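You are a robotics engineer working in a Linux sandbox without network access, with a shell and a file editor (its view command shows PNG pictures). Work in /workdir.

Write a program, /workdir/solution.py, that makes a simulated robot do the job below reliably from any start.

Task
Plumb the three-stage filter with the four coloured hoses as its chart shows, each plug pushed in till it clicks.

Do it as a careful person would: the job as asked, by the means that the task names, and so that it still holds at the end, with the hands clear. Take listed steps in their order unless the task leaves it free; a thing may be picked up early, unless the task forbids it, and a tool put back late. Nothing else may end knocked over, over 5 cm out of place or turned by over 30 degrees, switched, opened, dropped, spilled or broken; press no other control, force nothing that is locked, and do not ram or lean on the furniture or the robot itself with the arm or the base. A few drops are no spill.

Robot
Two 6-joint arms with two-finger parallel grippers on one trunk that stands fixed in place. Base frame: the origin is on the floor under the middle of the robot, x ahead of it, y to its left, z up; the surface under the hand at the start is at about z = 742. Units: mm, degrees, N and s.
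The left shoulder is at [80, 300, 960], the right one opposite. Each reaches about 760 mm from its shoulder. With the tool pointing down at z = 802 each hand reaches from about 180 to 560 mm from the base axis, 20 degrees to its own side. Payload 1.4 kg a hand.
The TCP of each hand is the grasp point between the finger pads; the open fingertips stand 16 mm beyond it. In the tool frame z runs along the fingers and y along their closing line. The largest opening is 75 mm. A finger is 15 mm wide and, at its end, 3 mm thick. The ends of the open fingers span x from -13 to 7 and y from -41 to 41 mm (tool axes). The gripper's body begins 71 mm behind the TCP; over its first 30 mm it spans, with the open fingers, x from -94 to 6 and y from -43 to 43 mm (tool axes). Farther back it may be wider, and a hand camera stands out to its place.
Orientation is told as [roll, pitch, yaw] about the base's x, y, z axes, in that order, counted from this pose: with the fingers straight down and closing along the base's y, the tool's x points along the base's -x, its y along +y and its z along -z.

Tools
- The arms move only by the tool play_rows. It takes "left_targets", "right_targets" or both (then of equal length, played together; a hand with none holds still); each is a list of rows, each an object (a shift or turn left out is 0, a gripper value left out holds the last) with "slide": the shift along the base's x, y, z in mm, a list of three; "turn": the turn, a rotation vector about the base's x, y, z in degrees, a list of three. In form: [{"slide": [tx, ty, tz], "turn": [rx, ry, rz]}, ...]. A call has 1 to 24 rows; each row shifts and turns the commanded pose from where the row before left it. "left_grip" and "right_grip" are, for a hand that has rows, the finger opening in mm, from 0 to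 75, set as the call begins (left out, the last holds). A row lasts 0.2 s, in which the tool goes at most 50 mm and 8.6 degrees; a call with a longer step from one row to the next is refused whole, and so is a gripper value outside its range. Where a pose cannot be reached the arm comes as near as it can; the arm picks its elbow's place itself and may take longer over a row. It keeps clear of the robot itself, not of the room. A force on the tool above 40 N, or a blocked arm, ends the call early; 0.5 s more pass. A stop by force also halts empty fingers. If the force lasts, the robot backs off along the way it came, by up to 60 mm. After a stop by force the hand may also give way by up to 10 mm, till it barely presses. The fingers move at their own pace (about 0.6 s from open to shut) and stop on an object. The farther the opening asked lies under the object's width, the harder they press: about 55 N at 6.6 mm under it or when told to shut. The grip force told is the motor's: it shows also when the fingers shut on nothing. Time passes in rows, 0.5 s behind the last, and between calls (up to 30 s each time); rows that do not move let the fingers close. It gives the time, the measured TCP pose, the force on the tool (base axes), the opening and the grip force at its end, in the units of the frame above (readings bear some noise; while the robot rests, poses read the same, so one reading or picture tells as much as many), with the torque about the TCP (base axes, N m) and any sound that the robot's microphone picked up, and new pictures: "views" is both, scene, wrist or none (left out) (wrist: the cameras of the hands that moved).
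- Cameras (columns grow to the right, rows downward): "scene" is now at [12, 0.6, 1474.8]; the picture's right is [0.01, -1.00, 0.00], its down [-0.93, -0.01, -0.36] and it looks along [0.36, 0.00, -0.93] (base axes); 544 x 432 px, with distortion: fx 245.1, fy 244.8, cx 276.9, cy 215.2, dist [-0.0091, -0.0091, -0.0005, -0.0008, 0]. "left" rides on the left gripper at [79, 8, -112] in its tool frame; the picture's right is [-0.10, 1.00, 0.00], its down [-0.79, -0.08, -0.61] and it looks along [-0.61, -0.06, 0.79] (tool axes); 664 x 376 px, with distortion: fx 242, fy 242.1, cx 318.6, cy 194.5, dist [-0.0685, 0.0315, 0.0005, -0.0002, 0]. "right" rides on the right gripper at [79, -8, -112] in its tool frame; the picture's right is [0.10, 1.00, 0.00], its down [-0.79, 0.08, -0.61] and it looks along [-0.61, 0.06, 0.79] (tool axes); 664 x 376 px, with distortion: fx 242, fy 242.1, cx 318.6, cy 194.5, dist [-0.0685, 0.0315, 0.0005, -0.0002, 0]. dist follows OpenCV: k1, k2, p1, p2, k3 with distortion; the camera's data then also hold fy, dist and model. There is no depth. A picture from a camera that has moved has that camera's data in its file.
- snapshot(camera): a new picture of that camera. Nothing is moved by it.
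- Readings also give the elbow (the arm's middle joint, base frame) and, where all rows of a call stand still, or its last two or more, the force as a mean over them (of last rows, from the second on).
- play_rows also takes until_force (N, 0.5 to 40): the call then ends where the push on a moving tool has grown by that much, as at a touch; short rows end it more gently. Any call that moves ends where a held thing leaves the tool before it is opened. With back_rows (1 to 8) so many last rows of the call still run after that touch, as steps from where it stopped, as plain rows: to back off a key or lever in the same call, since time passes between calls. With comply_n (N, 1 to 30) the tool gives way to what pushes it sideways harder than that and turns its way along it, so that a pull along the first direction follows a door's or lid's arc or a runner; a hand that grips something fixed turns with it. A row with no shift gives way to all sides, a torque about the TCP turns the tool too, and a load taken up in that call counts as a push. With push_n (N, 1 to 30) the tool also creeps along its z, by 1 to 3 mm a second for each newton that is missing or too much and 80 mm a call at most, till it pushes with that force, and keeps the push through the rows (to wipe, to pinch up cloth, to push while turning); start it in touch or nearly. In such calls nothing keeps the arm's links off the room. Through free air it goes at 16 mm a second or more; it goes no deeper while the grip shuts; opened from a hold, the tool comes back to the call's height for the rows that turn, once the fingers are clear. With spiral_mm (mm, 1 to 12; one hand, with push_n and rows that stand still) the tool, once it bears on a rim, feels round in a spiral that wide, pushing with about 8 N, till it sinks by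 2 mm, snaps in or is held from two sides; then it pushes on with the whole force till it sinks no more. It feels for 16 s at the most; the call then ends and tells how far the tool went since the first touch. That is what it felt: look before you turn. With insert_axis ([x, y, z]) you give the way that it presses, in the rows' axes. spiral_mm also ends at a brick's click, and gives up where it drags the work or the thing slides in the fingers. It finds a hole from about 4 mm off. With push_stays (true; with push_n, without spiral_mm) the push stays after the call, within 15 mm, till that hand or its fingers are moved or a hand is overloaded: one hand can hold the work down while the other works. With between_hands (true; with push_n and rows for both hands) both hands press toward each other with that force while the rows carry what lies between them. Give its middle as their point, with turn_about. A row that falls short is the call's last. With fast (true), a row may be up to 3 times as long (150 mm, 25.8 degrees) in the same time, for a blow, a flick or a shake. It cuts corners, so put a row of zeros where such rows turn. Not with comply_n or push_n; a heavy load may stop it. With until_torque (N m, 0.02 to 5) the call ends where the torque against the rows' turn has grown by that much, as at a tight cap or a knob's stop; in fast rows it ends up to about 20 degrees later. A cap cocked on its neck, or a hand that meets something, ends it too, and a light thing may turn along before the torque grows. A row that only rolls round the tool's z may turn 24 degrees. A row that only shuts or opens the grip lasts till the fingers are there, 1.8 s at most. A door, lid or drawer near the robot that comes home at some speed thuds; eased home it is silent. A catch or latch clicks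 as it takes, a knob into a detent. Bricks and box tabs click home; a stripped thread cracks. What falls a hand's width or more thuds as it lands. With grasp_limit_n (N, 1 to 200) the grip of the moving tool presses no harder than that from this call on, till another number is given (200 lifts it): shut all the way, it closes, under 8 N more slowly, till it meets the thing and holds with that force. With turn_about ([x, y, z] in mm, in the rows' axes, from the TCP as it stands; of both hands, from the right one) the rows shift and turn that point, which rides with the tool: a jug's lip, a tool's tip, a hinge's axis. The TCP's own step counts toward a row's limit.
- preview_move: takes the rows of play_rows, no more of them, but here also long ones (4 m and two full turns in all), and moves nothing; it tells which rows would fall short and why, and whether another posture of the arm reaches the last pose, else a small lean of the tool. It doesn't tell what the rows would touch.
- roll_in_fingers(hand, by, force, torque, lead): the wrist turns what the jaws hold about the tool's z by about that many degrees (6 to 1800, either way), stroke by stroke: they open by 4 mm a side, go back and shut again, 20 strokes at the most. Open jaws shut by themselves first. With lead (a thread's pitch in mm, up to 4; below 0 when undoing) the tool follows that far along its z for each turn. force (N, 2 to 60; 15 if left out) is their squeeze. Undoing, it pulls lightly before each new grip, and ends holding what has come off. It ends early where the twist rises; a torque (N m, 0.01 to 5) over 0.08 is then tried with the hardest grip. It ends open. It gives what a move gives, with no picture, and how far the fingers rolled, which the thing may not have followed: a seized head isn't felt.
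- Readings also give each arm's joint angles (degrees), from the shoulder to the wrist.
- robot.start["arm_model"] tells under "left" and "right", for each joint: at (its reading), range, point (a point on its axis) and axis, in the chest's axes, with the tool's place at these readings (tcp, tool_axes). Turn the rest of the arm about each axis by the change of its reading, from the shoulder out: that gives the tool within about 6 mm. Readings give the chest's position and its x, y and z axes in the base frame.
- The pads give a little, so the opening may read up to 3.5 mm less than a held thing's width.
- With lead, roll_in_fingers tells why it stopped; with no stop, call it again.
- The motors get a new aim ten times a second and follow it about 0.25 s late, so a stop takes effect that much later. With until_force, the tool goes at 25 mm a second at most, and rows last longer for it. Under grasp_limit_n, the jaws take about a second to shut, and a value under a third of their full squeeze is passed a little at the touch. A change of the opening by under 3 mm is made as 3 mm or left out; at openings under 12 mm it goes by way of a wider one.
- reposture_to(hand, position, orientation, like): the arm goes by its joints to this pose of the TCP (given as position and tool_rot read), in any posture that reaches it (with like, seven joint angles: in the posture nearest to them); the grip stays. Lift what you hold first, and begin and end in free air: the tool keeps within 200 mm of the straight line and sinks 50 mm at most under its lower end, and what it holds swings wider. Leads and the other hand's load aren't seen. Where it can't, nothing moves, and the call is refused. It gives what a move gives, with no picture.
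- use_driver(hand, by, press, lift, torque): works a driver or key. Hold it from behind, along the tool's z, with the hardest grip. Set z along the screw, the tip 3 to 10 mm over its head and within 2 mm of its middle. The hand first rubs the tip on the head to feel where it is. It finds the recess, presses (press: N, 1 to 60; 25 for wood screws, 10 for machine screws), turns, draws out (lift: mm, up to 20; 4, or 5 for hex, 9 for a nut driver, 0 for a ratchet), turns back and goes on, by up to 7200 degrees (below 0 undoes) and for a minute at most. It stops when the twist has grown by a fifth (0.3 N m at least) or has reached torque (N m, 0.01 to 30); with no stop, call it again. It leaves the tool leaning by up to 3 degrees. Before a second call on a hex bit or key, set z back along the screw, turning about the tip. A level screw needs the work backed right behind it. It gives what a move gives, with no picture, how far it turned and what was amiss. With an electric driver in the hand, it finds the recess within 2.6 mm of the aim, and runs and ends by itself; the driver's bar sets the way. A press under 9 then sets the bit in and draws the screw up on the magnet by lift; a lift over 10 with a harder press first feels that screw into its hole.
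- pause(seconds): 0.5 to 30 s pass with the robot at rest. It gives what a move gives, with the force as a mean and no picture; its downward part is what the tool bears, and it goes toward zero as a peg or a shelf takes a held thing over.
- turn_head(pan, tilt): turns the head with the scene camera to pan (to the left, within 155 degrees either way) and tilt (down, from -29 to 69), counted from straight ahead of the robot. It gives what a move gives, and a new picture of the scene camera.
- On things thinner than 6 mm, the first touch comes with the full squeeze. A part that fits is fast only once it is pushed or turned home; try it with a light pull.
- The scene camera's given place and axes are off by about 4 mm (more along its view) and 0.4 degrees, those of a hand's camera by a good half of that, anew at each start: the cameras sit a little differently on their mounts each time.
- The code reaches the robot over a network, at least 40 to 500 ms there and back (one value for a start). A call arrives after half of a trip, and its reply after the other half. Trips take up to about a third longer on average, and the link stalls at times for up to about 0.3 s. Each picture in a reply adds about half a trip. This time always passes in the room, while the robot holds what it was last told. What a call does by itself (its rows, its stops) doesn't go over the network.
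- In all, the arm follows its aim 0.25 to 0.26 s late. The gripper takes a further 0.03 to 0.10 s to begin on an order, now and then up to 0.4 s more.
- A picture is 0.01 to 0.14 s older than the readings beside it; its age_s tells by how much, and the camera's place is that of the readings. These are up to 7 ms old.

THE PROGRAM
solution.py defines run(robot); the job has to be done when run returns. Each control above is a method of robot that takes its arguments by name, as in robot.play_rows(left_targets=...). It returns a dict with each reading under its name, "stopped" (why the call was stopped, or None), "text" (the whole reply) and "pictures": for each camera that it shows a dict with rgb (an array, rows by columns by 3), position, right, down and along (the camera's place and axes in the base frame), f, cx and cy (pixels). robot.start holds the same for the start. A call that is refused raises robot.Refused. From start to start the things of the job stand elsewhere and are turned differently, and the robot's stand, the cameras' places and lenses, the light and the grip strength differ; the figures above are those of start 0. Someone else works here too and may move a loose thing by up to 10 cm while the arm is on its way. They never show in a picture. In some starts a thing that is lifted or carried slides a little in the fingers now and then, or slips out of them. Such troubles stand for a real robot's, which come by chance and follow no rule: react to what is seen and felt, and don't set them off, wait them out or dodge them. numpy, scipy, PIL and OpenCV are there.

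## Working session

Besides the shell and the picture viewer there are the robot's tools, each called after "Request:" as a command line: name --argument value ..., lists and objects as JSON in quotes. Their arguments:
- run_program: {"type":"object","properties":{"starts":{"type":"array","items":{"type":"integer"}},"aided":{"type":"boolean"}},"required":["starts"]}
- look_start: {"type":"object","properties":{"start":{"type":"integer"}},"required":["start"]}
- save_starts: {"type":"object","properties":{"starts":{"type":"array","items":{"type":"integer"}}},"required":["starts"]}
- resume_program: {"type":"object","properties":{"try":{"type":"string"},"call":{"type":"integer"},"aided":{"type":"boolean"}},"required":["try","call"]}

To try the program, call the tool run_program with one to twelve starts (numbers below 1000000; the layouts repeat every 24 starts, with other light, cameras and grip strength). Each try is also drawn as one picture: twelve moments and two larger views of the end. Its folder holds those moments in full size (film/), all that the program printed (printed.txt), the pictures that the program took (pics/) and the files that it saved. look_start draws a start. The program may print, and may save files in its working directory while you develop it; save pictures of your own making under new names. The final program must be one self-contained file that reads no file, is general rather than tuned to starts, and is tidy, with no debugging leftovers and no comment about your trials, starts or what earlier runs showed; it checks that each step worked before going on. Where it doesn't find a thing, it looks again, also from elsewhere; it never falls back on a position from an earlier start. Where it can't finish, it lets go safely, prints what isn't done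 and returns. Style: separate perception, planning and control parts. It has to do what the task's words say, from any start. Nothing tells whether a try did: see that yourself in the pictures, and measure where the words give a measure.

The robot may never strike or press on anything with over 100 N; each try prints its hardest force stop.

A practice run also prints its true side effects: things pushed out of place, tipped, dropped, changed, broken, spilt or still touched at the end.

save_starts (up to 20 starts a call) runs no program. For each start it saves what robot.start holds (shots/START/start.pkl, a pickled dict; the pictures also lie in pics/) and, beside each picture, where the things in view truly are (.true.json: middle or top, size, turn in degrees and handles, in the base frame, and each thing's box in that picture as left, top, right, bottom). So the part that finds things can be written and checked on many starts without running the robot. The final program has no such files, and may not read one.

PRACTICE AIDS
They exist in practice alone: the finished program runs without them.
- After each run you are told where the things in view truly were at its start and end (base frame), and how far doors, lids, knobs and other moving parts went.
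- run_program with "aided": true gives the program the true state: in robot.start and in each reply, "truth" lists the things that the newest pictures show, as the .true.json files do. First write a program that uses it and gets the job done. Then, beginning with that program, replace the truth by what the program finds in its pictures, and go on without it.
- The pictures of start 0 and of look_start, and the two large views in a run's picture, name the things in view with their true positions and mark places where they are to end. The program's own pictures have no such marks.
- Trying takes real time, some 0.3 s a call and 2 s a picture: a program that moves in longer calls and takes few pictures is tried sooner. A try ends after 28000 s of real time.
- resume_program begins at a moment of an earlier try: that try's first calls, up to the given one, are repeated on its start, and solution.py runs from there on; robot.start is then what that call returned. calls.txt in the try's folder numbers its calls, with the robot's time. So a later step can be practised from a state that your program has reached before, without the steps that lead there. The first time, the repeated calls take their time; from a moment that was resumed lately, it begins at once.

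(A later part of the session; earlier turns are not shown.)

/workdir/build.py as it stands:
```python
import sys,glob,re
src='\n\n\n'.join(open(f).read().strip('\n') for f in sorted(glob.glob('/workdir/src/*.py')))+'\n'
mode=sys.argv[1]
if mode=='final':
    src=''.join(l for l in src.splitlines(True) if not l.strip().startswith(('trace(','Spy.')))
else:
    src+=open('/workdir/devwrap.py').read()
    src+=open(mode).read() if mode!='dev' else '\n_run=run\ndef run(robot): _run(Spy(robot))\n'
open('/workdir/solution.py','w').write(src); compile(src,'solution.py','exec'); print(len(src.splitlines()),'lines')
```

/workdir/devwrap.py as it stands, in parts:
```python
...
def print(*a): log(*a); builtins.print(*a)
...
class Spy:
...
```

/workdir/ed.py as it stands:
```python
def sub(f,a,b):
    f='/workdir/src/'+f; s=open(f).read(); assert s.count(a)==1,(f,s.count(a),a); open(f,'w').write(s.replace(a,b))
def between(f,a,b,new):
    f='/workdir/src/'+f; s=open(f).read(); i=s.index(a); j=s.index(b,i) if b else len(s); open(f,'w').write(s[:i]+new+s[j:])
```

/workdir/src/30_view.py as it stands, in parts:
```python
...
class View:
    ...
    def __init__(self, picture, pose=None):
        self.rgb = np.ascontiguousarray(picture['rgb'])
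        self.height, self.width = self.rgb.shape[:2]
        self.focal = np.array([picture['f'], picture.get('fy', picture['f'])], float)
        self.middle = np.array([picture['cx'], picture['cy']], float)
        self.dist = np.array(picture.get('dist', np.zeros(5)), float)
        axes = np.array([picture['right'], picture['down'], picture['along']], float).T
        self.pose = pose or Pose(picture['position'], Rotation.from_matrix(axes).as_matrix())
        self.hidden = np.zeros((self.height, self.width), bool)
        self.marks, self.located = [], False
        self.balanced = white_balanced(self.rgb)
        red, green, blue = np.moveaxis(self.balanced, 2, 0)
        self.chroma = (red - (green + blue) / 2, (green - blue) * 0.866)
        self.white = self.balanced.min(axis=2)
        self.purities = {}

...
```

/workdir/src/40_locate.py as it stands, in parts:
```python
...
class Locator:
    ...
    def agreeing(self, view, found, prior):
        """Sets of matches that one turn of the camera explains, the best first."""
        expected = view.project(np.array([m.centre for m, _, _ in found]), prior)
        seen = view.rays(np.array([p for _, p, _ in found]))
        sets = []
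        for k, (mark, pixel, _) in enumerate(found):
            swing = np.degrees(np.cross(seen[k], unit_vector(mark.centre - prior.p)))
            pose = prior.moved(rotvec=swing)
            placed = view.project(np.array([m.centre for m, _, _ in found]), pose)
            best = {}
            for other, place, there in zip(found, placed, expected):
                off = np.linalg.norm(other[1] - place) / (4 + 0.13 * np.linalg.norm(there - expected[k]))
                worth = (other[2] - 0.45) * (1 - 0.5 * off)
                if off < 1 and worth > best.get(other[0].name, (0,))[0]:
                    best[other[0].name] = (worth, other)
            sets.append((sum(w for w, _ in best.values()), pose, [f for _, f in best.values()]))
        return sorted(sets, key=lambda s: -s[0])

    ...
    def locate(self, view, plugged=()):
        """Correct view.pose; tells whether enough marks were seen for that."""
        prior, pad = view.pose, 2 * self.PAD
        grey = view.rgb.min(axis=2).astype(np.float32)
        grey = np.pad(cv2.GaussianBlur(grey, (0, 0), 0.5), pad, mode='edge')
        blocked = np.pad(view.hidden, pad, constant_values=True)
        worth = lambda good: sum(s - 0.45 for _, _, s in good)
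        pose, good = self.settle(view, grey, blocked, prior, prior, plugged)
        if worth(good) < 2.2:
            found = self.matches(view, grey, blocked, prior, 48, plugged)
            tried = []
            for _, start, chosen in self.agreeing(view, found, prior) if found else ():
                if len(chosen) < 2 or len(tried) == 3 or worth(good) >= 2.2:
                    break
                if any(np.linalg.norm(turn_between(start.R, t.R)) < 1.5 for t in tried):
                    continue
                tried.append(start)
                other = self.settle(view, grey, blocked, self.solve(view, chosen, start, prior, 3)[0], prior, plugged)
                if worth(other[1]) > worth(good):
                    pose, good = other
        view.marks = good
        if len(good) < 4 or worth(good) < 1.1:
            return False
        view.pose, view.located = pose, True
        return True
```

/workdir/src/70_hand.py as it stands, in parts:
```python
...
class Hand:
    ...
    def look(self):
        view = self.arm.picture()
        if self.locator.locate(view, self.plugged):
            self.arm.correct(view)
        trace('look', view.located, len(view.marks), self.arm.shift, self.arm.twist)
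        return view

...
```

```bash
cd /workdir && grep -n "\.marks" src/*.py && python - <<'E'
from ed import *
sub('40_locate.py',"for k, (mark, pixel, _) in enumerate(found):","for k, (mark, _, _) in enumerate(found):")
sub('40_locate.py',"        view.marks = good\n","        Spy.marks = good\n")
sub('30_view.py',"        self.marks, self.located = [], False\n","        self.located = False\n")
sub('70_hand.py',"len(view.marks)","len(Spy.marks)")
E
python build.py final && python lint.py && cp solution.py keep/final_01.py && cp -r src/* keep/src_06/ && md5sum solution.py
```

```text
src/30_view.py:26:        self.marks, self.located = [], False
src/40_locate.py:10:        self.marks = filter_marks()
src/40_locate.py:45:        for mark in self.marks:
src/40_locate.py:139:        view.marks = good
src/70_hand.py:32:        trace('look', view.located, len(view.marks), self.arm.shift, self.arm.twist)
1832 lines
attributes never read set()
undefined set()
long [] triple blank 0 []
316ba268a1c347444bf602954da8927f  solution.py
```

Request:
run_program --starts '[20,21,22,23,1009,1010,1011,1013,1014,1015,1022,1023]'

```text
start 20: the program ran to its end; ended at 609 s after 365 calls; force stops 0; side effects: none; picture: runs/023_start20/film.png
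truly, at the start (base frame, mm): red hose middle [276.0, -73.0, 746.0]; red hose plug middle [377.0, -81.0, 749.0], turned 68.0 degrees; red hose plug middle [355.0, -137.0, 749.0], turned 68.0 degrees; yellow hose middle [319.0, 219.0, 745.0]; yellow hose plug middle [418.0, 199.0, 750.0], turned 61.0 degrees; yellow hose plug middle [390.0, 147.0, 749.0], turned 61.0 degrees; green hose middle [321.0, -210.0, 746.0]; green hose plug middle [422.0, -216.0, 749.0], turned 69.0 degrees; green hose plug middle [401.0, -273.0, 749.0], turned 69.0 degrees; blue hose middle [282.0, 39.0, 746.0]; blue hose plug middle [382.0, 24.0, 749.0], turned 64.0 degrees; blue hose plug middle [356.0, -30.0, 749.0], turned 64.0 degrees; scaled disc middle [365.0, -425.0, 750.0], turned -90.0 degrees; spray guard middle [425.0, -555.0, 872.0], turned -90.0 degrees; short divider middle [615.0, 463.0, 771.0], turned 0.0 degrees; long divider middle [615.0, 497.0, 771.0], turned 0.0 degrees
truly, at the end (base frame, mm): red hose middle [370.0, 118.0, 860.0]; red hose plug middle [466.0, 150.0, 870.0], turned 90.0 degrees; red hose plug middle [466.0, 87.0, 870.0], turned 90.0 degrees; yellow hose middle [370.0, 11.0, 860.0]; yellow hose plug middle [466.0, 43.0, 870.0], turned 91.0 degrees; yellow hose plug middle [466.0, -18.0, 870.0], turned 90.0 degrees; green hose middle [370.0, -93.0, 859.0]; green hose plug middle [466.0, -62.0, 870.0], turned 90.0 degrees; green hose plug middle [466.0, -123.0, 870.0], turned 90.0 degrees; blue hose middle [371.0, -199.0, 858.0]; blue hose plug middle [466.0, -167.0, 869.0], turned 90.0 degrees; blue hose plug middle [466.0, -230.0, 869.0], turned 91.0 degrees; knurled nut middle [425.0, -555.0, 890.0], turned -90.0 degrees; spray guard middle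 [425.0, -555.0, 872.0], turned -90.0 degrees; black disc middle [425.0, -555.0, 868.0], turned -90.0 degrees; scaled disc middle [365.0, -425.0, 750.0], turned -90.0 degrees

start 21: the program ran to its end; ended at 825 s after 522 calls; force stops 0; side effects: none; picture: runs/023_start21/film.png
truly, at the start (base frame, mm): red hose middle [266.0, -77.0, 746.0]; red hose plug middle [341.0, -10.0, 749.0], turned 114.0 degrees; red hose plug middle [366.0, -65.0, 749.0], turned 114.0 degrees; yellow hose middle [274.0, 225.0, 746.0]; yellow hose plug middle [373.0, 203.0, 749.0], turned 60.0 degrees; yellow hose plug middle [343.0, 151.0, 749.0], turned 60.0 degrees; green hose middle [345.0, -258.0, 746.0]; green hose plug middle [416.0, -186.0, 749.0], turned 118.0 degrees; green hose plug middle [444.0, -239.0, 749.0], turned 118.0 degrees; blue hose middle [308.0, 16.0, 746.0]; blue hose plug middle [378.0, 87.0, 749.0], turned 121.0 degrees; blue hose plug middle [409.0, 35.0, 749.0], turned 121.0 degrees; scaled disc middle [365.0, -375.0, 750.0], turned -90.0 degrees; knurled nut middle [425.0, -505.0, 890.0], turned -90.0 degrees; spray guard middle [425.0, -505.0, 872.0], turned -90.0 degrees; black disc middle [425.0, -505.0, 868.0], turned -90.0 degrees
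truly, at the end (base frame, mm): red hose middle [371.0, 167.0, 860.0]; red hose plug middle [466.0, 200.0, 870.0], turned 91.0 degrees; red hose plug middle [466.0, 137.0, 869.0], turned 90.0 degrees; yellow hose middle [370.0, 62.0, 860.0]; yellow hose plug middle [466.0, 93.0, 870.0], turned 90.0 degrees; yellow hose plug middle [466.0, 32.0, 870.0], turned 90.0 degrees; green hose middle [370.0, -43.0, 859.0]; green hose plug middle [466.0, -12.0, 870.0], turned 90.0 degrees; green hose plug middle [466.0, -73.0, 869.0], turned 90.0 degrees; blue hose middle [370.0, -144.0, 859.0]; blue hose plug middle [466.0, -117.0, 870.0], turned 91.0 degrees; blue hose plug middle [466.0, -180.0, 869.0], turned 90.0 degrees; knurled nut middle [425.0, -505.0, 890.0], turned -90.0 degrees; spray guard middle [425.0, -505.0, 872.0], turned -90.0 degrees; black disc middle [425.0, -505.0, 868.0], turned -90.0 degrees; scaled disc middle [365.0, -375.0, 750.0], turned -90.0 degrees

start 22: the program ran to its end; ended at 662 s after 364 calls; force stops 0; side effects: none; picture: runs/023_start22/film.png
truly, at the start (base frame, mm): red hose middle [268.0, -78.0, 746.0]; red hose plug middle [355.0, -26.0, 749.0], turned 104.0 degrees; red hose plug middle [369.0, -84.0, 749.0], turned 104.0 degrees; yellow hose middle [285.0, 135.0, 746.0]; yellow hose plug middle [356.0, 207.0, 749.0], turned 118.0 degrees; yellow hose plug middle [384.0, 154.0, 749.0], turned 118.0 degrees; green hose middle [325.0, -179.0, 746.0]; green hose plug middle [418.0, -138.0, 749.0], turned 96.0 degrees; green hose plug middle [424.0, -198.0, 749.0], turned 96.0 degrees; blue hose middle [307.0, 41.0, 746.0]; blue hose plug middle [397.0, 87.0, 749.0], turned 100.0 degrees;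 blue hose plug middle [407.0, 28.0, 749.0], turned 100.0 degrees; scaled disc middle [365.0, -375.0, 750.0], turned -90.0 degrees; knurled nut middle [425.0, -505.0, 890.0], turned -90.0 degrees; spray guard middle [425.0, -505.0, 872.0], turned -90.0 degrees; black disc middle [425.0, -505.0, 868.0], turned -90.0 degrees
truly, at the end (base frame, mm): red hose middle [370.0, 168.0, 859.0]; red hose plug middle [466.0, 200.0, 870.0], turned 89.0 degrees; red hose plug middle [466.0, 137.0, 870.0], turned 90.0 degrees; yellow hose middle [370.0, 62.0, 858.0]; yellow hose plug middle [466.0, 93.0, 870.0], turned 90.0 degrees; yellow hose plug middle [466.0, 32.0, 869.0], turned 90.0 degrees; green hose middle [370.0, -43.0, 859.0]; green hose plug middle [466.0, -12.0, 870.0], turned 90.0 degrees; green hose plug middle [466.0, -73.0, 870.0], turned 90.0 degrees; blue hose middle [371.0, -149.0, 858.0]; blue hose plug middle [466.0, -117.0, 869.0], turned 90.0 degrees; blue hose plug middle [466.0, -180.0, 869.0], turned 91.0 degrees; knurled nut middle [425.0, -505.0, 890.0], turned -90.0 degrees; spray guard middle [425.0, -505.0, 872.0], turned -90.0 degrees; black disc middle [425.0, -505.0, 868.0], turned -90.0 degrees; scrap tray middle [335.0, -650.0, 756.0], turned -90.0 degrees

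start 23: the program ran to its end; ended at 724 s after 392 calls; force stops 0; side effects: none; picture: runs/023_start23/film.png
truly, at the start (base frame, mm): red hose middle [329.0, 37.0, 746.0]; red hose plug middle [424.0, 72.0, 749.0], turned 93.0 degrees; red hose plug middle [428.0, 12.0, 749.0], turned 93.0 degrees; yellow hose middle [323.0, 273.0, 746.0]; yellow hose plug middle [398.0, 340.0, 749.0], turned 114.0 degrees; yellow hose plug middle [423.0, 286.0, 749.0], turned 114.0 degrees; green hose middle [279.0, -122.0, 746.0]; green hose plug middle [364.0, -67.0, 749.0], turned 106.0 degrees; green hose plug middle [380.0, -125.0, 749.0], turned 106.0 degrees; blue hose middle [281.0, 143.0, 746.0]; blue hose plug middle [375.0, 181.0, 749.0], turned 94.0 degrees; blue hose plug middle [379.0, 121.0, 749.0], turned 94.0 degrees; knurled nut middle [425.0, -405.0, 890.0], turned -90.0 degrees; spray guard middle [425.0, -405.0, 872.0], turned -90.0 degrees; black disc middle [425.0, -405.0, 868.0], turned -90.0 degrees; scaled disc middle [365.0, -275.0, 750.0], turned -90.0 degrees
truly, at the end (base frame, mm): red hose middle [370.0, 268.0, 859.0]; red hose plug middle [466.0, 300.0, 870.0], turned 90.0 degrees; red hose plug middle [466.0, 237.0, 869.0], turned 90.0 degrees; yellow hose middle [370.0, 161.0, 860.0]; yellow hose plug middle [466.0, 193.0, 870.0], turned 92.0 degrees; yellow hose plug middle [466.0, 132.0, 869.0], turned 90.0 degrees; green hose middle [370.0, 57.0, 860.0]; green hose plug middle [466.0, 88.0, 870.0], turned 91.0 degrees; green hose plug middle [466.0, 27.0, 870.0], turned 90.0 degrees; blue hose middle [371.0, -48.0, 859.0]; blue hose plug middle [466.0, -17.0, 869.0], turned 90.0 degrees; blue hose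 plug middle [466.0, -80.0, 870.0], turned 90.0 degrees; knurled nut middle [425.0, -405.0, 890.0], turned -90.0 degrees; spray guard middle [425.0, -405.0, 872.0], turned -90.0 degrees; black disc middle [425.0, -405.0, 868.0], turned -90.0 degrees; scrap tray middle [335.0, -550.0, 756.0], turned -90.0 degrees

start 1009: the program ran to its end; ended at 607 s after 381 calls; force stops 0; side effects: none; picture: runs/023_start1009/film.png
truly, at the start (base frame, mm): red hose middle [303.0, -163.0, 746.0]; red hose plug middle [386.0, -107.0, 749.0], turned 106.0 degrees; red hose plug middle [406.0, -164.0, 749.0], turned 106.0 degrees; yellow hose middle [299.0, 89.0, 746.0]; yellow hose plug middle [398.0, 108.0, 749.0], turned 83.0 degrees; yellow hose plug middle [392.0, 48.0, 749.0], turned 84.0 degrees; green hose middle [261.0, -245.0, 746.0]; green hose plug middle [360.0, -225.0, 749.0], turned 85.0 degrees; green hose plug middle [356.0, -276.0, 749.0], turned 88.0 degrees; blue hose middle [307.0, -32.0, 746.0]; blue hose plug middle [405.0, -6.0, 749.0], turned 87.0 degrees; blue hose plug middle [402.0, -66.0, 749.0], turned 88.0 degrees; scaled disc middle [365.0, -475.0, 750.0], turned -90.0 degrees; short divider middle [615.0, 413.0, 771.0], turned 0.0 degrees; long divider middle [615.0, 447.0, 771.0], turned 0.0 degrees; short divider middle [615.0, 481.0, 771.0], turned 0.0 degrees
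truly, at the end (base frame, mm): red hose middle [371.0, 68.0, 859.0]; red hose plug middle [466.0, 100.0, 870.0], turned 90.0 degrees; red hose plug middle [466.0, 37.0, 869.0], turned 90.0 degrees; yellow hose middle [370.0, -37.0, 860.0]; yellow hose plug middle [466.0, -7.0, 869.0], turned 90.0 degrees; yellow hose plug middle [466.0, -68.0, 870.0], turned 89.0 degrees; green hose middle [370.0, -143.0, 859.0]; green hose plug middle [466.0, -112.0, 869.0], turned 90.0 degrees; green hose plug middle [466.0, -173.0, 870.0], turned 90.0 degrees; blue hose middle [370.0, -249.0, 859.0]; blue hose plug middle [465.0, -217.0, 869.0], turned 90.0 degrees; blue hose plug middle [466.0, -280.0, 870.0], turned 90.0 degrees; knurled nut middle [425.0, -605.0, 890.0], turned -90.0 degrees; spray guard middle [425.0, -605.0, 872.0], turned -90.0 degrees; black disc middle [425.0, -605.0, 868.0], turned -90.0 degrees; scaled disc middle [365.0, -475.0, 750.0], turned -90.0 degrees

start 1010: the program ran to its end; ended at 574 s after 361 calls; force stops 0; side effects: none; picture: runs/023_start1010/film.png
truly, at the start (base frame, mm): red hose middle [320.0, -53.0, 746.0]; red hose plug middle [415.0, -21.0, 749.0], turned 92.0 degrees; red hose plug middle [417.0, -81.0, 749.0], turned 92.0 degrees; yellow hose middle [291.0, 185.0, 746.0]; yellow hose plug middle [390.0, 205.0, 749.0], turned 84.0 degrees; yellow hose plug middle [384.0, 145.0, 749.0], turned 84.0 degrees; green hose middle [236.0, -143.0, 746.0]; green hose plug middle [335.0, -125.0, 749.0], turned 83.0 degrees; green hose plug middle [328.0, -184.0, 749.0], turned 83.0 degrees; blue hose middle [264.0, 43.0, 746.0]; blue hose plug middle [361.0, 73.0, 749.0], turned 90.0 degrees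; blue hose plug middle [361.0, 13.0, 749.0], turned 90.0 degrees; scaled disc middle [365.0, -375.0, 750.0], turned -90.0 degrees; knurled nut middle [425.0, -505.0, 890.0], turned -90.0 degrees; spray guard middle [425.0, -505.0, 872.0], turned -90.0 degrees; black disc middle [425.0, -505.0, 868.0], turned -90.0 degrees
truly, at the end (base frame, mm): red hose middle [371.0, 167.0, 858.0]; red hose plug middle [466.0, 200.0, 869.0], turned 90.0 degrees; red hose plug middle [466.0, 137.0, 870.0], turned 90.0 degrees; yellow hose middle [370.0, 61.0, 861.0]; yellow hose plug middle [466.0, 93.0, 870.0], turned 91.0 degrees; yellow hose plug middle [466.0, 32.0, 870.0], turned 90.0 degrees; green hose middle [370.0, -44.0, 860.0]; green hose plug middle [466.0, -12.0, 870.0], turned 91.0 degrees; green hose plug middle [466.0, -73.0, 869.0], turned 91.0 degrees; blue hose middle [370.0, -148.0, 858.0]; blue hose plug middle [466.0, -117.0, 869.0], turned 90.0 degrees; blue hose plug middle [466.0, -180.0, 870.0], turned 90.0 degrees; knurled nut middle [425.0, -505.0, 890.0], turned -90.0 degrees; spray guard middle [425.0, -505.0, 872.0], turned -90.0 degrees; black disc middle [425.0, -505.0, 868.0], turned -90.0 degrees; scrap tray middle [335.0, -650.0, 756.0], turned -90.0 degrees

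start 1011: the program ran to its end; ended at 658 s after 420 calls; force stops 0; side effects: none; picture: runs/023_start1011/film.png
truly, at the start (base frame, mm): red hose middle [297.0, -60.0, 746.0]; red hose plug middle [372.0, 7.0, 749.0], turned 115.0 degrees; red hose plug middle [397.0, -47.0, 749.0], turned 115.0 degrees; yellow hose middle [314.0, 170.0, 746.0]; yellow hose plug middle [381.0, 246.0, 749.0], turned 121.0 degrees; yellow hose plug middle [412.0, 195.0, 749.0], turned 121.0 degrees; green hose middle [324.0, -144.0, 746.0]; green hose plug middle [421.0, -115.0, 749.0], turned 90.0 degrees; green hose plug middle [421.0, -175.0, 749.0], turned 90.0 degrees; blue hose middle [294.0, 77.0, 746.0]; blue hose plug middle [377.0, 136.0, 749.0], turned 108.0 degrees; blue hose plug middle [395.0, 78.0, 749.0], turned 108.0 degrees; scaled disc middle [365.0, -325.0, 750.0], turned -90.0 degrees; knurled nut middle [425.0, -455.0, 890.0], turned -90.0 degrees; spray guard middle [425.0, -455.0, 872.0], turned -90.0 degrees; black disc middle [425.0, -455.0, 868.0], turned -90.0 degrees
truly, at the end (base frame, mm): red hose middle [370.0, 218.0, 857.0]; red hose plug middle [466.0, 250.0, 869.0], turned 89.0 degrees; red hose plug middle [466.0, 187.0, 869.0], turned 90.0 degrees; yellow hose middle [370.0, 112.0, 859.0]; yellow hose plug middle [466.0, 143.0, 870.0], turned 90.0 degrees; yellow hose plug middle [466.0, 82.0, 870.0], turned 90.0 degrees; green hose middle [371.0, 7.0, 858.0]; green hose plug middle [466.0, 38.0, 870.0], turned 89.0 degrees; green hose plug middle [466.0, -23.0, 869.0], turned 90.0 degrees; blue hose middle [371.0, -98.0, 857.0]; blue hose plug middle [466.0, -67.0, 869.0], turned 90.0 degrees; blue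 hose plug middle [466.0, -130.0, 869.0], turned 90.0 degrees; knurled nut middle [425.0, -455.0, 890.0], turned -90.0 degrees; spray guard middle [425.0, -455.0, 872.0], turned -90.0 degrees; black disc middle [425.0, -455.0, 868.0], turned -90.0 degrees; scrap tray middle [335.0, -600.0, 756.0], turned -90.0 degrees

start 1013: the program ran to its end; ended at 704 s after 364 calls; force stops 1, the hardest at 42 N; side effects: none; picture: runs/023_start1013/film.png
truly, at the start (base frame, mm): red hose middle [333.0, 0.0, 746.0]; red hose plug middle [429.0, 37.0, 749.0], turned 95.0 degrees; red hose plug middle [429.0, -22.0, 749.0], turned 96.0 degrees; yellow hose middle [324.0, 220.0, 746.0]; yellow hose plug middle [422.0, 249.0, 749.0], turned 89.0 degrees; yellow hose plug middle [420.0, 189.0, 749.0], turned 89.0 degrees; green hose middle [260.0, -74.0, 746.0]; green hose plug middle [344.0, -117.0, 749.0], turned 47.0 degrees; green hose plug middle [337.0, -134.0, 749.0], turned 67.0 degrees; blue hose middle [263.0, 120.0, 746.0]; blue hose plug middle [364.0, 116.0, 749.0], turned 71.0 degrees; blue hose plug middle [345.0, 60.0, 749.0], turned 71.0 degrees; scaled disc middle [365.0, -325.0, 750.0], turned -90.0 degrees; knurled nut middle [425.0, -455.0, 890.0], turned -90.0 degrees; spray guard middle [425.0, -455.0, 872.0], turned -90.0 degrees; black disc middle [425.0, -455.0, 868.0], turned -90.0 degrees
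truly, at the end (base frame, mm): red hose middle [370.0, 217.0, 859.0]; red hose plug middle [466.0, 250.0, 869.0], turned 89.0 degrees; red hose plug middle [466.0, 187.0, 870.0], turned 90.0 degrees; yellow hose middle [370.0, 112.0, 861.0]; yellow hose plug middle [466.0, 143.0, 870.0], turned 90.0 degrees; yellow hose plug middle [466.0, 82.0, 870.0], turned 90.0 degrees; green hose middle [371.0, 8.0, 857.0]; green hose plug middle [466.0, 38.0, 869.0], turned 90.0 degrees; green hose plug middle [466.0, -23.0, 869.0], turned 90.0 degrees; blue hose middle [370.0, -99.0, 859.0]; blue hose plug middle [466.0, -67.0, 869.0], turned 90.0 degrees; blue hose plug middle [466.0, -130.0, 870.0], turned 90.0 degrees; knurled nut middle [425.0, -455.0, 890.0], turned -90.0 degrees; spray guard middle [425.0, -455.0, 872.0], turned -90.0 degrees; black disc middle [425.0, -455.0, 868.0], turned -90.0 degrees; scrap tray middle [335.0, -600.0, 756.0], turned -90.0 degrees

start 1014: the program ran to its end; ended at 570 s after 362 calls; force stops 1, the hardest at 40 N; side effects: none; picture: runs/023_start1014/film.png
truly, at the start (base frame, mm): red hose middle [265.0, -3.0, 746.0]; red hose plug middle [366.0, 4.0, 749.0], turned 76.0 degrees; red hose plug middle [352.0, -55.0, 749.0], turned 77.0 degrees; yellow hose middle [254.0, 181.0, 747.0]; yellow hose plug middle [340.0, 228.0, 751.0], turned -45.0 degrees; yellow hose plug middle [317.0, 255.0, 751.0], turned -57.0 degrees; green hose middle [312.0, -156.0, 746.0]; green hose plug middle [409.0, -127.0, 749.0], turned 89.0 degrees; green hose plug middle [409.0, -187.0, 749.0], turned 89.0 degrees; blue hose middle [310.0, 107.0, 746.0]; blue hose plug middle [407.0, 103.0, 749.0], turned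 71.0 degrees; blue hose plug middle [400.0, 66.0, 749.0], turned 81.0 degrees; scaled disc middle [365.0, -375.0, 750.0], turned -90.0 degrees; knurled nut middle [425.0, -505.0, 890.0], turned -90.0 degrees; spray guard middle [425.0, -505.0, 872.0], turned -90.0 degrees; black disc middle [425.0, -505.0, 868.0], turned -90.0 degrees
truly, at the end (base frame, mm): red hose middle [371.0, 168.0, 859.0]; red hose plug middle [466.0, 200.0, 869.0], turned 90.0 degrees; red hose plug middle [466.0, 137.0, 869.0], turned 90.0 degrees; yellow hose middle [370.0, 63.0, 868.0]; yellow hose plug middle [466.0, 32.0, 870.0], turned -90.0 degrees; yellow hose plug middle [466.0, 93.0, 870.0], turned -90.0 degrees; green hose middle [370.0, -42.0, 860.0]; green hose plug middle [466.0, -12.0, 870.0], turned 89.0 degrees; green hose plug middle [466.0, -73.0, 869.0], turned 90.0 degrees; blue hose middle [370.0, -149.0, 857.0]; blue hose plug middle [466.0, -117.0, 869.0], turned 90.0 degrees; blue hose plug middle [466.0, -180.0, 869.0], turned 91.0 degrees; knurled nut middle [425.0, -505.0, 890.0], turned -90.0 degrees; spray guard middle [425.0, -505.0, 872.0], turned -90.0 degrees; black disc middle [425.0, -505.0, 868.0], turned -90.0 degrees; scrap tray middle [335.0, -650.0, 756.0], turned -90.0 degrees

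start 1015: the program ran to its end; ended at 713 s after 386 calls; force stops 0; side effects: none; picture: runs/023_start1015/film.png
truly, at the start (base frame, mm): red hose middle [288.0, -67.0, 746.0]; red hose plug middle [389.0, -73.0, 749.0], turned 69.0 degrees; red hose plug middle [368.0, -129.0, 749.0], turned 69.0 degrees; yellow hose middle [237.0, 117.0, 746.0]; yellow hose plug middle [326.0, 167.0, 749.0], turned 102.0 degrees; yellow hose plug middle [338.0, 108.0, 749.0], turned 102.0 degrees; green hose middle [324.0, -187.0, 746.0]; green hose plug middle [425.0, -178.0, 749.0], turned 78.0 degrees; green hose plug middle [412.0, -236.0, 749.0], turned 78.0 degrees; blue hose middle [299.0, 37.0, 746.0]; blue hose plug middle [400.0, 42.0, 749.0], turned 75.0 degrees; blue hose plug middle [385.0, -16.0, 749.0], turned 76.0 degrees; scaled disc middle [365.0, -425.0, 750.0], turned -90.0 degrees; spray guard middle [425.0, -555.0, 872.0], turned -90.0 degrees; short divider middle [615.0, 463.0, 771.0], turned 0.0 degrees; long divider middle [615.0, 497.0, 771.0], turned 0.0 degrees
truly, at the end (base frame, mm): red hose middle [370.0, 117.0, 860.0]; red hose plug middle [466.0, 150.0, 870.0], turned 90.0 degrees; red hose plug middle [466.0, 87.0, 870.0], turned 90.0 degrees; yellow hose middle [370.0, 11.0, 859.0]; yellow hose plug middle [466.0, 43.0, 870.0], turned 90.0 degrees; yellow hose plug middle [466.0, -18.0, 869.0], turned 90.0 degrees; green hose middle [370.0, -93.0, 859.0]; green hose plug middle [466.0, -62.0, 870.0], turned 90.0 degrees; green hose plug middle [466.0, -123.0, 869.0], turned 90.0 degrees; blue hose middle [370.0, -198.0, 858.0]; blue hose plug middle [466.0, -167.0, 869.0], turned 90.0 degrees; blue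 hose plug middle [466.0, -230.0, 869.0], turned 91.0 degrees; knurled nut middle [425.0, -555.0, 890.0], turned -90.0 degrees; spray guard middle [425.0, -555.0, 872.0], turned -90.0 degrees; black disc middle [425.0, -555.0, 868.0], turned -90.0 degrees; scaled disc middle [365.0, -425.0, 750.0], turned -90.0 degrees

start 1022: the program ran to its end; ended at 671 s after 395 calls; force stops 0; side effects: none; picture: runs/023_start1022/film.png
truly, at the start (base frame, mm): red hose middle [283.0, -50.0, 746.0]; red hose plug middle [371.0, 0.0, 749.0], turned 102.0 degrees; red hose plug middle [384.0, -59.0, 749.0], turned 102.0 degrees; yellow hose middle [304.0, 203.0, 746.0]; yellow hose plug middle [405.0, 201.0, 749.0], turned 71.0 degrees; yellow hose plug middle [386.0, 144.0, 749.0], turned 71.0 degrees; green hose middle [321.0, -158.0, 746.0]; green hose plug middle [418.0, -130.0, 749.0], turned 89.0 degrees; green hose plug middle [417.0, -190.0, 749.0], turned 89.0 degrees; blue hose middle [333.0, 66.0, 746.0]; blue hose plug middle [428.0, 103.0, 749.0], turned 94.0 degrees; blue hose plug middle [432.0, 43.0, 749.0], turned 94.0 degrees; scaled disc middle [365.0, -375.0, 750.0], turned -90.0 degrees; knurled nut middle [425.0, -505.0, 890.0], turned -90.0 degrees; spray guard middle [425.0, -505.0, 872.0], turned -90.0 degrees; black disc middle [425.0, -505.0, 868.0], turned -90.0 degrees
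truly, at the end (base frame, mm): red hose middle [371.0, 168.0, 858.0]; red hose plug middle [466.0, 200.0, 869.0], turned 89.0 degrees; red hose plug middle [466.0, 137.0, 870.0], turned 90.0 degrees; yellow hose middle [370.0, 61.0, 858.0]; yellow hose plug middle [466.0, 93.0, 869.0], turned 90.0 degrees; yellow hose plug middle [466.0, 32.0, 869.0], turned 90.0 degrees; green hose middle [371.0, -43.0, 858.0]; green hose plug middle [466.0, -12.0, 869.0], turned 90.0 degrees; green hose plug middle [466.0, -73.0, 869.0], turned 90.0 degrees; blue hose middle [371.0, -148.0, 856.0]; blue hose plug middle [466.0, -117.0, 869.0], turned 90.0 degrees; blue hose plug middle [466.0, -180.0, 869.0], turned 91.0 degrees; knurled nut middle [425.0, -505.0, 890.0], turned -90.0 degrees; spray guard middle [425.0, -505.0, 872.0], turned -90.0 degrees; black disc middle [425.0, -505.0, 868.0], turned -90.0 degrees; scrap tray middle [335.0, -650.0, 756.0], turned -90.0 degrees

start 1023: the program ran to its end; ended at 647 s after 384 calls; force stops 0; side effects: none; picture: runs/023_start1023/film.png
truly, at the start (base frame, mm): red hose middle [306.0, -98.0, 746.0]; red hose plug middle [401.0, -62.0, 749.0], turned 94.0 degrees; red hose plug middle [404.0, -122.0, 749.0], turned 94.0 degrees; yellow hose middle [246.0, 139.0, 746.0]; yellow hose plug middle [347.0, 148.0, 749.0], turned 78.0 degrees; yellow hose plug middle [334.0, 90.0, 749.0], turned 78.0 degrees; green hose middle [286.0, -200.0, 746.0]; green hose plug middle [379.0, -161.0, 749.0], turned 96.0 degrees; green hose plug middle [385.0, -220.0, 749.0], turned 96.0 degrees; blue hose middle [278.0, 33.0, 746.0]; blue hose plug middle [379.0, 41.0, 749.0], turned 77.0 degrees; blue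 hose plug middle [366.0, -17.0, 749.0], turned 77.0 degrees; scaled disc middle [365.0, -425.0, 750.0], turned -90.0 degrees; spray guard middle [425.0, -555.0, 872.0], turned -90.0 degrees; short divider middle [615.0, 463.0, 771.0], turned 0.0 degrees; long divider middle [615.0, 497.0, 771.0], turned 0.0 degrees
truly, at the end (base frame, mm): red hose middle [371.0, 118.0, 859.0]; red hose plug middle [466.0, 150.0, 870.0], turned 90.0 degrees; red hose plug middle [466.0, 87.0, 869.0], turned 90.0 degrees; yellow hose middle [370.0, 12.0, 860.0]; yellow hose plug middle [466.0, 43.0, 870.0], turned 90.0 degrees; yellow hose plug middle [466.0, -18.0, 870.0], turned 90.0 degrees; green hose middle [370.0, -94.0, 860.0]; green hose plug middle [466.0, -62.0, 870.0], turned 91.0 degrees; green hose plug middle [466.0, -123.0, 870.0], turned 90.0 degrees; blue hose middle [370.0, -198.0, 859.0]; blue hose plug middle [466.0, -167.0, 869.0], turned 90.0 degrees; blue hose plug middle [466.0, -230.0, 870.0], turned 90.0 degrees; knurled nut middle [425.0, -555.0, 890.0], turned -90.0 degrees; spray guard middle [425.0, -555.0, 872.0], turned -90.0 degrees; black disc middle [425.0, -555.0, 868.0], turned -90.0 degrees; scaled disc middle [365.0, -425.0, 750.0], turned -90.0 degrees
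```

```bash
cd /workdir && md5sum solution.py && ls runs/023_start21 && head -c 900 runs/023_start21/calls.txt; echo; for d in runs/023_*; do echo "$d printed=$(wc -c < $d/printed.txt) snap=$(grep -c -i 'snap\b' $d/calls.txt) thud=$(grep -c -i thud $d/calls.txt) blocked=$(grep -c -i blocked $d/calls.txt) left=$(grep -c -i 'left the tool' $d/calls.txt) force=$(grep -c -i 'passed its limit' $d/calls.txt)"; done
```

```text
316ba268a1c347444bf602954da8927f  solution.py
calls.txt
film
film.png
pics
printed.txt
solution.py
1 2.6 s play_rows
2 5.2 s play_rows
3 5.3 s snapshot
4 5.6 s snapshot
5 8.9 s play_rows
6 9.0 s snapshot
7 10.9 s play_rows
8 10.9 s snapshot
9 15.3 s play_rows
10 19.5 s play_rows
11 19.6 s snapshot
12 21.6 s play_rows
13 23.0 s play_rows
14 24.4 s play_rows
15 24.4 s snapshot
16 27.1 s play_rows
17 27.9 s play_rows
18 29.1 s play_rows
19 30.5 s play_rows
20 30.6 s snapshot
21 36.1 s play_rows
22 37.7 s play_rows
23 41.4 s play_rows
24 41.5 s snapshot
25 43.3 s play_rows
26 44.2 s play_rows
27 45.4 s play_rows
28 48.2 s play_rows
29 48.3 s snapshot
30 51.6 s play_rows
31 51.7 s snapshot
32 53.8 s play_rows
33 53.8 s snapshot
34 58.0 s play_rows
35 60.6 s play_rows
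36 60.6 s snapshot
37 62.9 s play_rows
38 64.4 s play_rows
39 65.8 s play_rows
40 65.9 s snapshot
41 68.7 s play_rows
42 69.6 s play_rows
43 70.6 s play_rows
44 72.0 s play_rows
45 72.1 s snapshot
46 76.7 s play_rows
47 80.2 s
runs/023_start1009 printed=0 snap=0 thud=0 blocked=0 left=0 force=0
runs/023_start1010 printed=0 snap=0 thud=0 blocked=0 left=0 force=0
runs/023_start1011 printed=0 snap=0 thud=0 blocked=0 left=0 force=0
runs/023_start1013 printed=0 snap=0 thud=0 blocked=0 left=0 force=0
runs/023_start1014 printed=0 snap=0 thud=0 blocked=0 left=0 force=0
runs/023_start1015 printed=0 snap=0 thud=0 blocked=0 left=0 force=0
runs/023_start1022 printed=0 snap=0 thud=0 blocked=0 left=0 force=0
runs/023_start1023 printed=0 snap=0 thud=0 blocked=0 left=0 force=0
runs/023_start20 printed=0 snap=0 thud=0 blocked=0 left=0 force=0
runs/023_start21 printed=0 snap=0 thud=0 blocked=0 left=0 force=0
runs/023_start22 printed=0 snap=0 thud=0 blocked=0 left=0 force=0
runs/023_start23 printed=0 snap=0 thud=0 blocked=0 left=0 force=0
```

View /workdir/runs/023_start21/film.png

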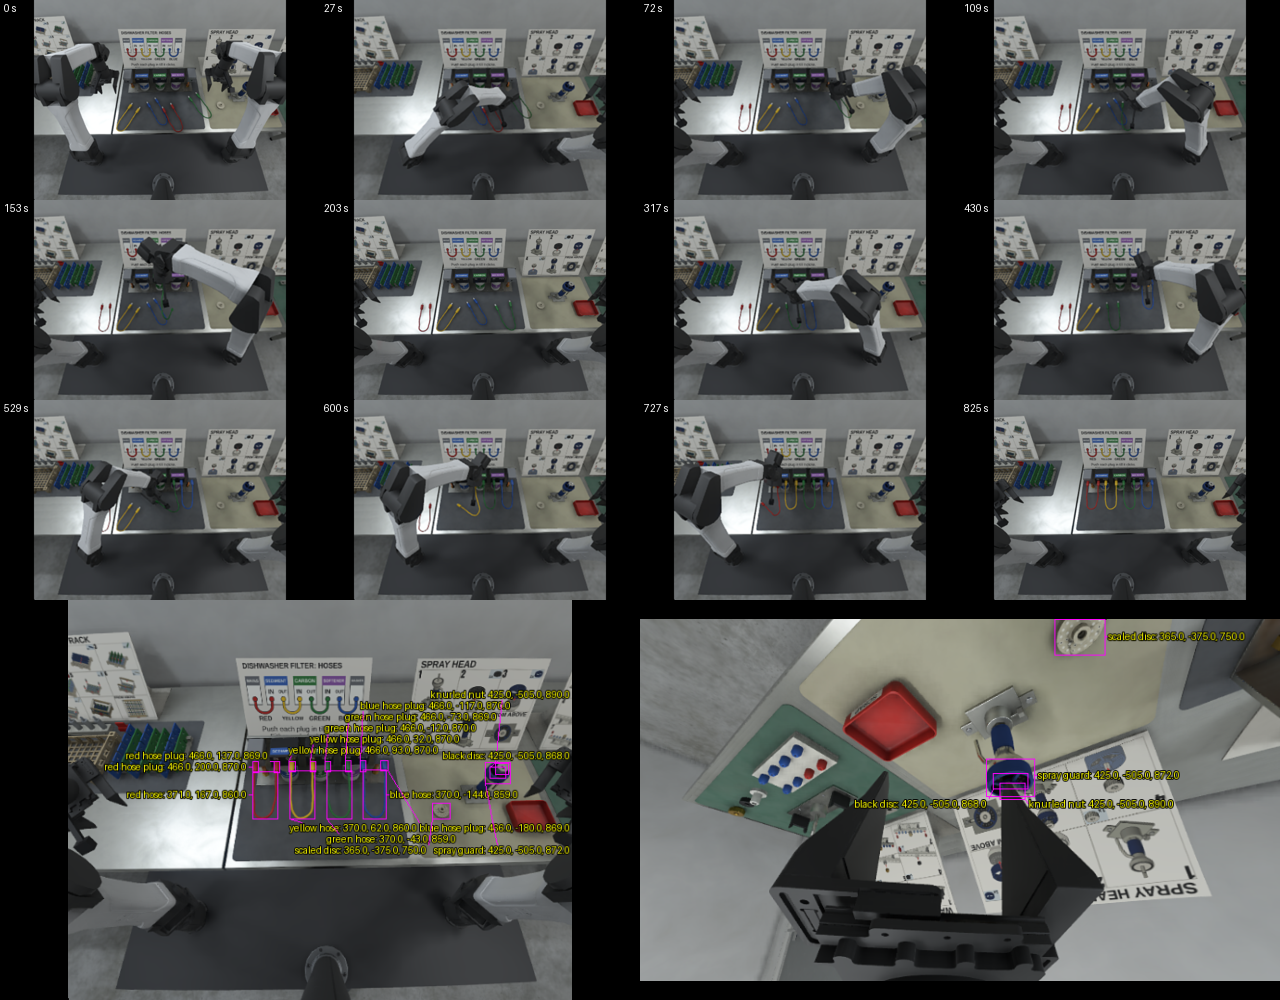

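```bash
cd /workdir && python - <<'E'
import glob,os,re,cv2,numpy as np
d='runs/023_start21'
snaps=[l.split() for l in open(d+'/calls.txt') if 'snapshot' in l or 'turn_head' in l]
fs=sorted((f for f in glob.glob(d+'/pics/*.png') if '/000_' not in f),key=lambda f:int(os.path.basename(f).split('_')[0]))
print(len(snaps),len(fs))
print(' '.join(f"{s[1]}{os.path.basename(f).split('_')[1][0]}" for s,f in zip(snaps,fs)))
sel=[(s,f) for s,f in zip(snaps,fs) if 200<float(s[1])<470]
sel=sel[::max(1,len(sel)//24)][:30]
T=[]
for s,f in sel:
    a=cv2.imread(f); a=a[::-1,::-1].copy() if 'scene' not in f else a[70:258,106:438]
    a=cv2.resize(a,(332,188),interpolation=cv2.INTER_AREA); cv2.putText(a,s[1],(3,183),0,.5,(0,255,255),1); T.append(a)
while len(T)%5: T.append(T[0]*0)
cv2.imwrite('v/a.png',np.vstack([np.hstack(T[i:i+5]) for i in range(0,len(T),5)]))
E
```

```text
147 147
5.3s 5.6s 9.0r 10.9r 19.6l 24.4l 30.6l 41.5l 48.3s 51.7l 53.8l 60.6r 65.9r 72.1r 80.3r 88.5s 91.2l 93.5l 101.1r 105.8r 111.6r 119.9r 126.9s 129.2l 131.2l 137.6r 142.9r 148.7r 156.9r 165.0s 167.8l 169.9l 177.5r 182.3r 188.1r 195.5r 202.8s 205.7l 207.9l 216.7r 222.0r 227.9r 237.2r 244.9s 248.0l 250.0l 257.0r 262.3r 268.4r 276.6r 284.8s 287.8l 290.2l 297.6r 302.3r 308.6r 317.1r 325.4s 328.2l 330.4l 338.0r 342.7r 348.4r 355.9r 358.4r 361.7r 369.5r 371.4r 376.5r 391.6r 397.7r 404.1r 408.8r 411.3r 414.4r 420.7r 425.9r 430.6r 450.5s 453.0l 454.9l 456.5l 461.6l 463.7l 469.7l 477.0l 479.5l 482.5l 488.8l 495.6l 502.3l 506.9l 520.3l 526.2l 531.9l 536.1l 538.6l 541.6l 546.3l 548.1l 552.8l 568.6s 571.3l 573.3l 574.8l 579.9l 585.9l 593.2l 595.4l 598.5l 603.1l 609.7l 614.3l 636.9l 643.1l 648.9l 653.3l 655.8l 658.8l 663.3l 665.3l 670.0l 689.8s 692.3l 697.2l 703.1l 711.3l 713.8l 715.7l 718.8l 726.7l 728.6l 733.6l 751.5l 757.6l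 759.6l 765.2l 769.9l 774.1l 776.0l 779.2l 787.2l 789.8l 791.6l 797.0l 813.7l 821.4r
```

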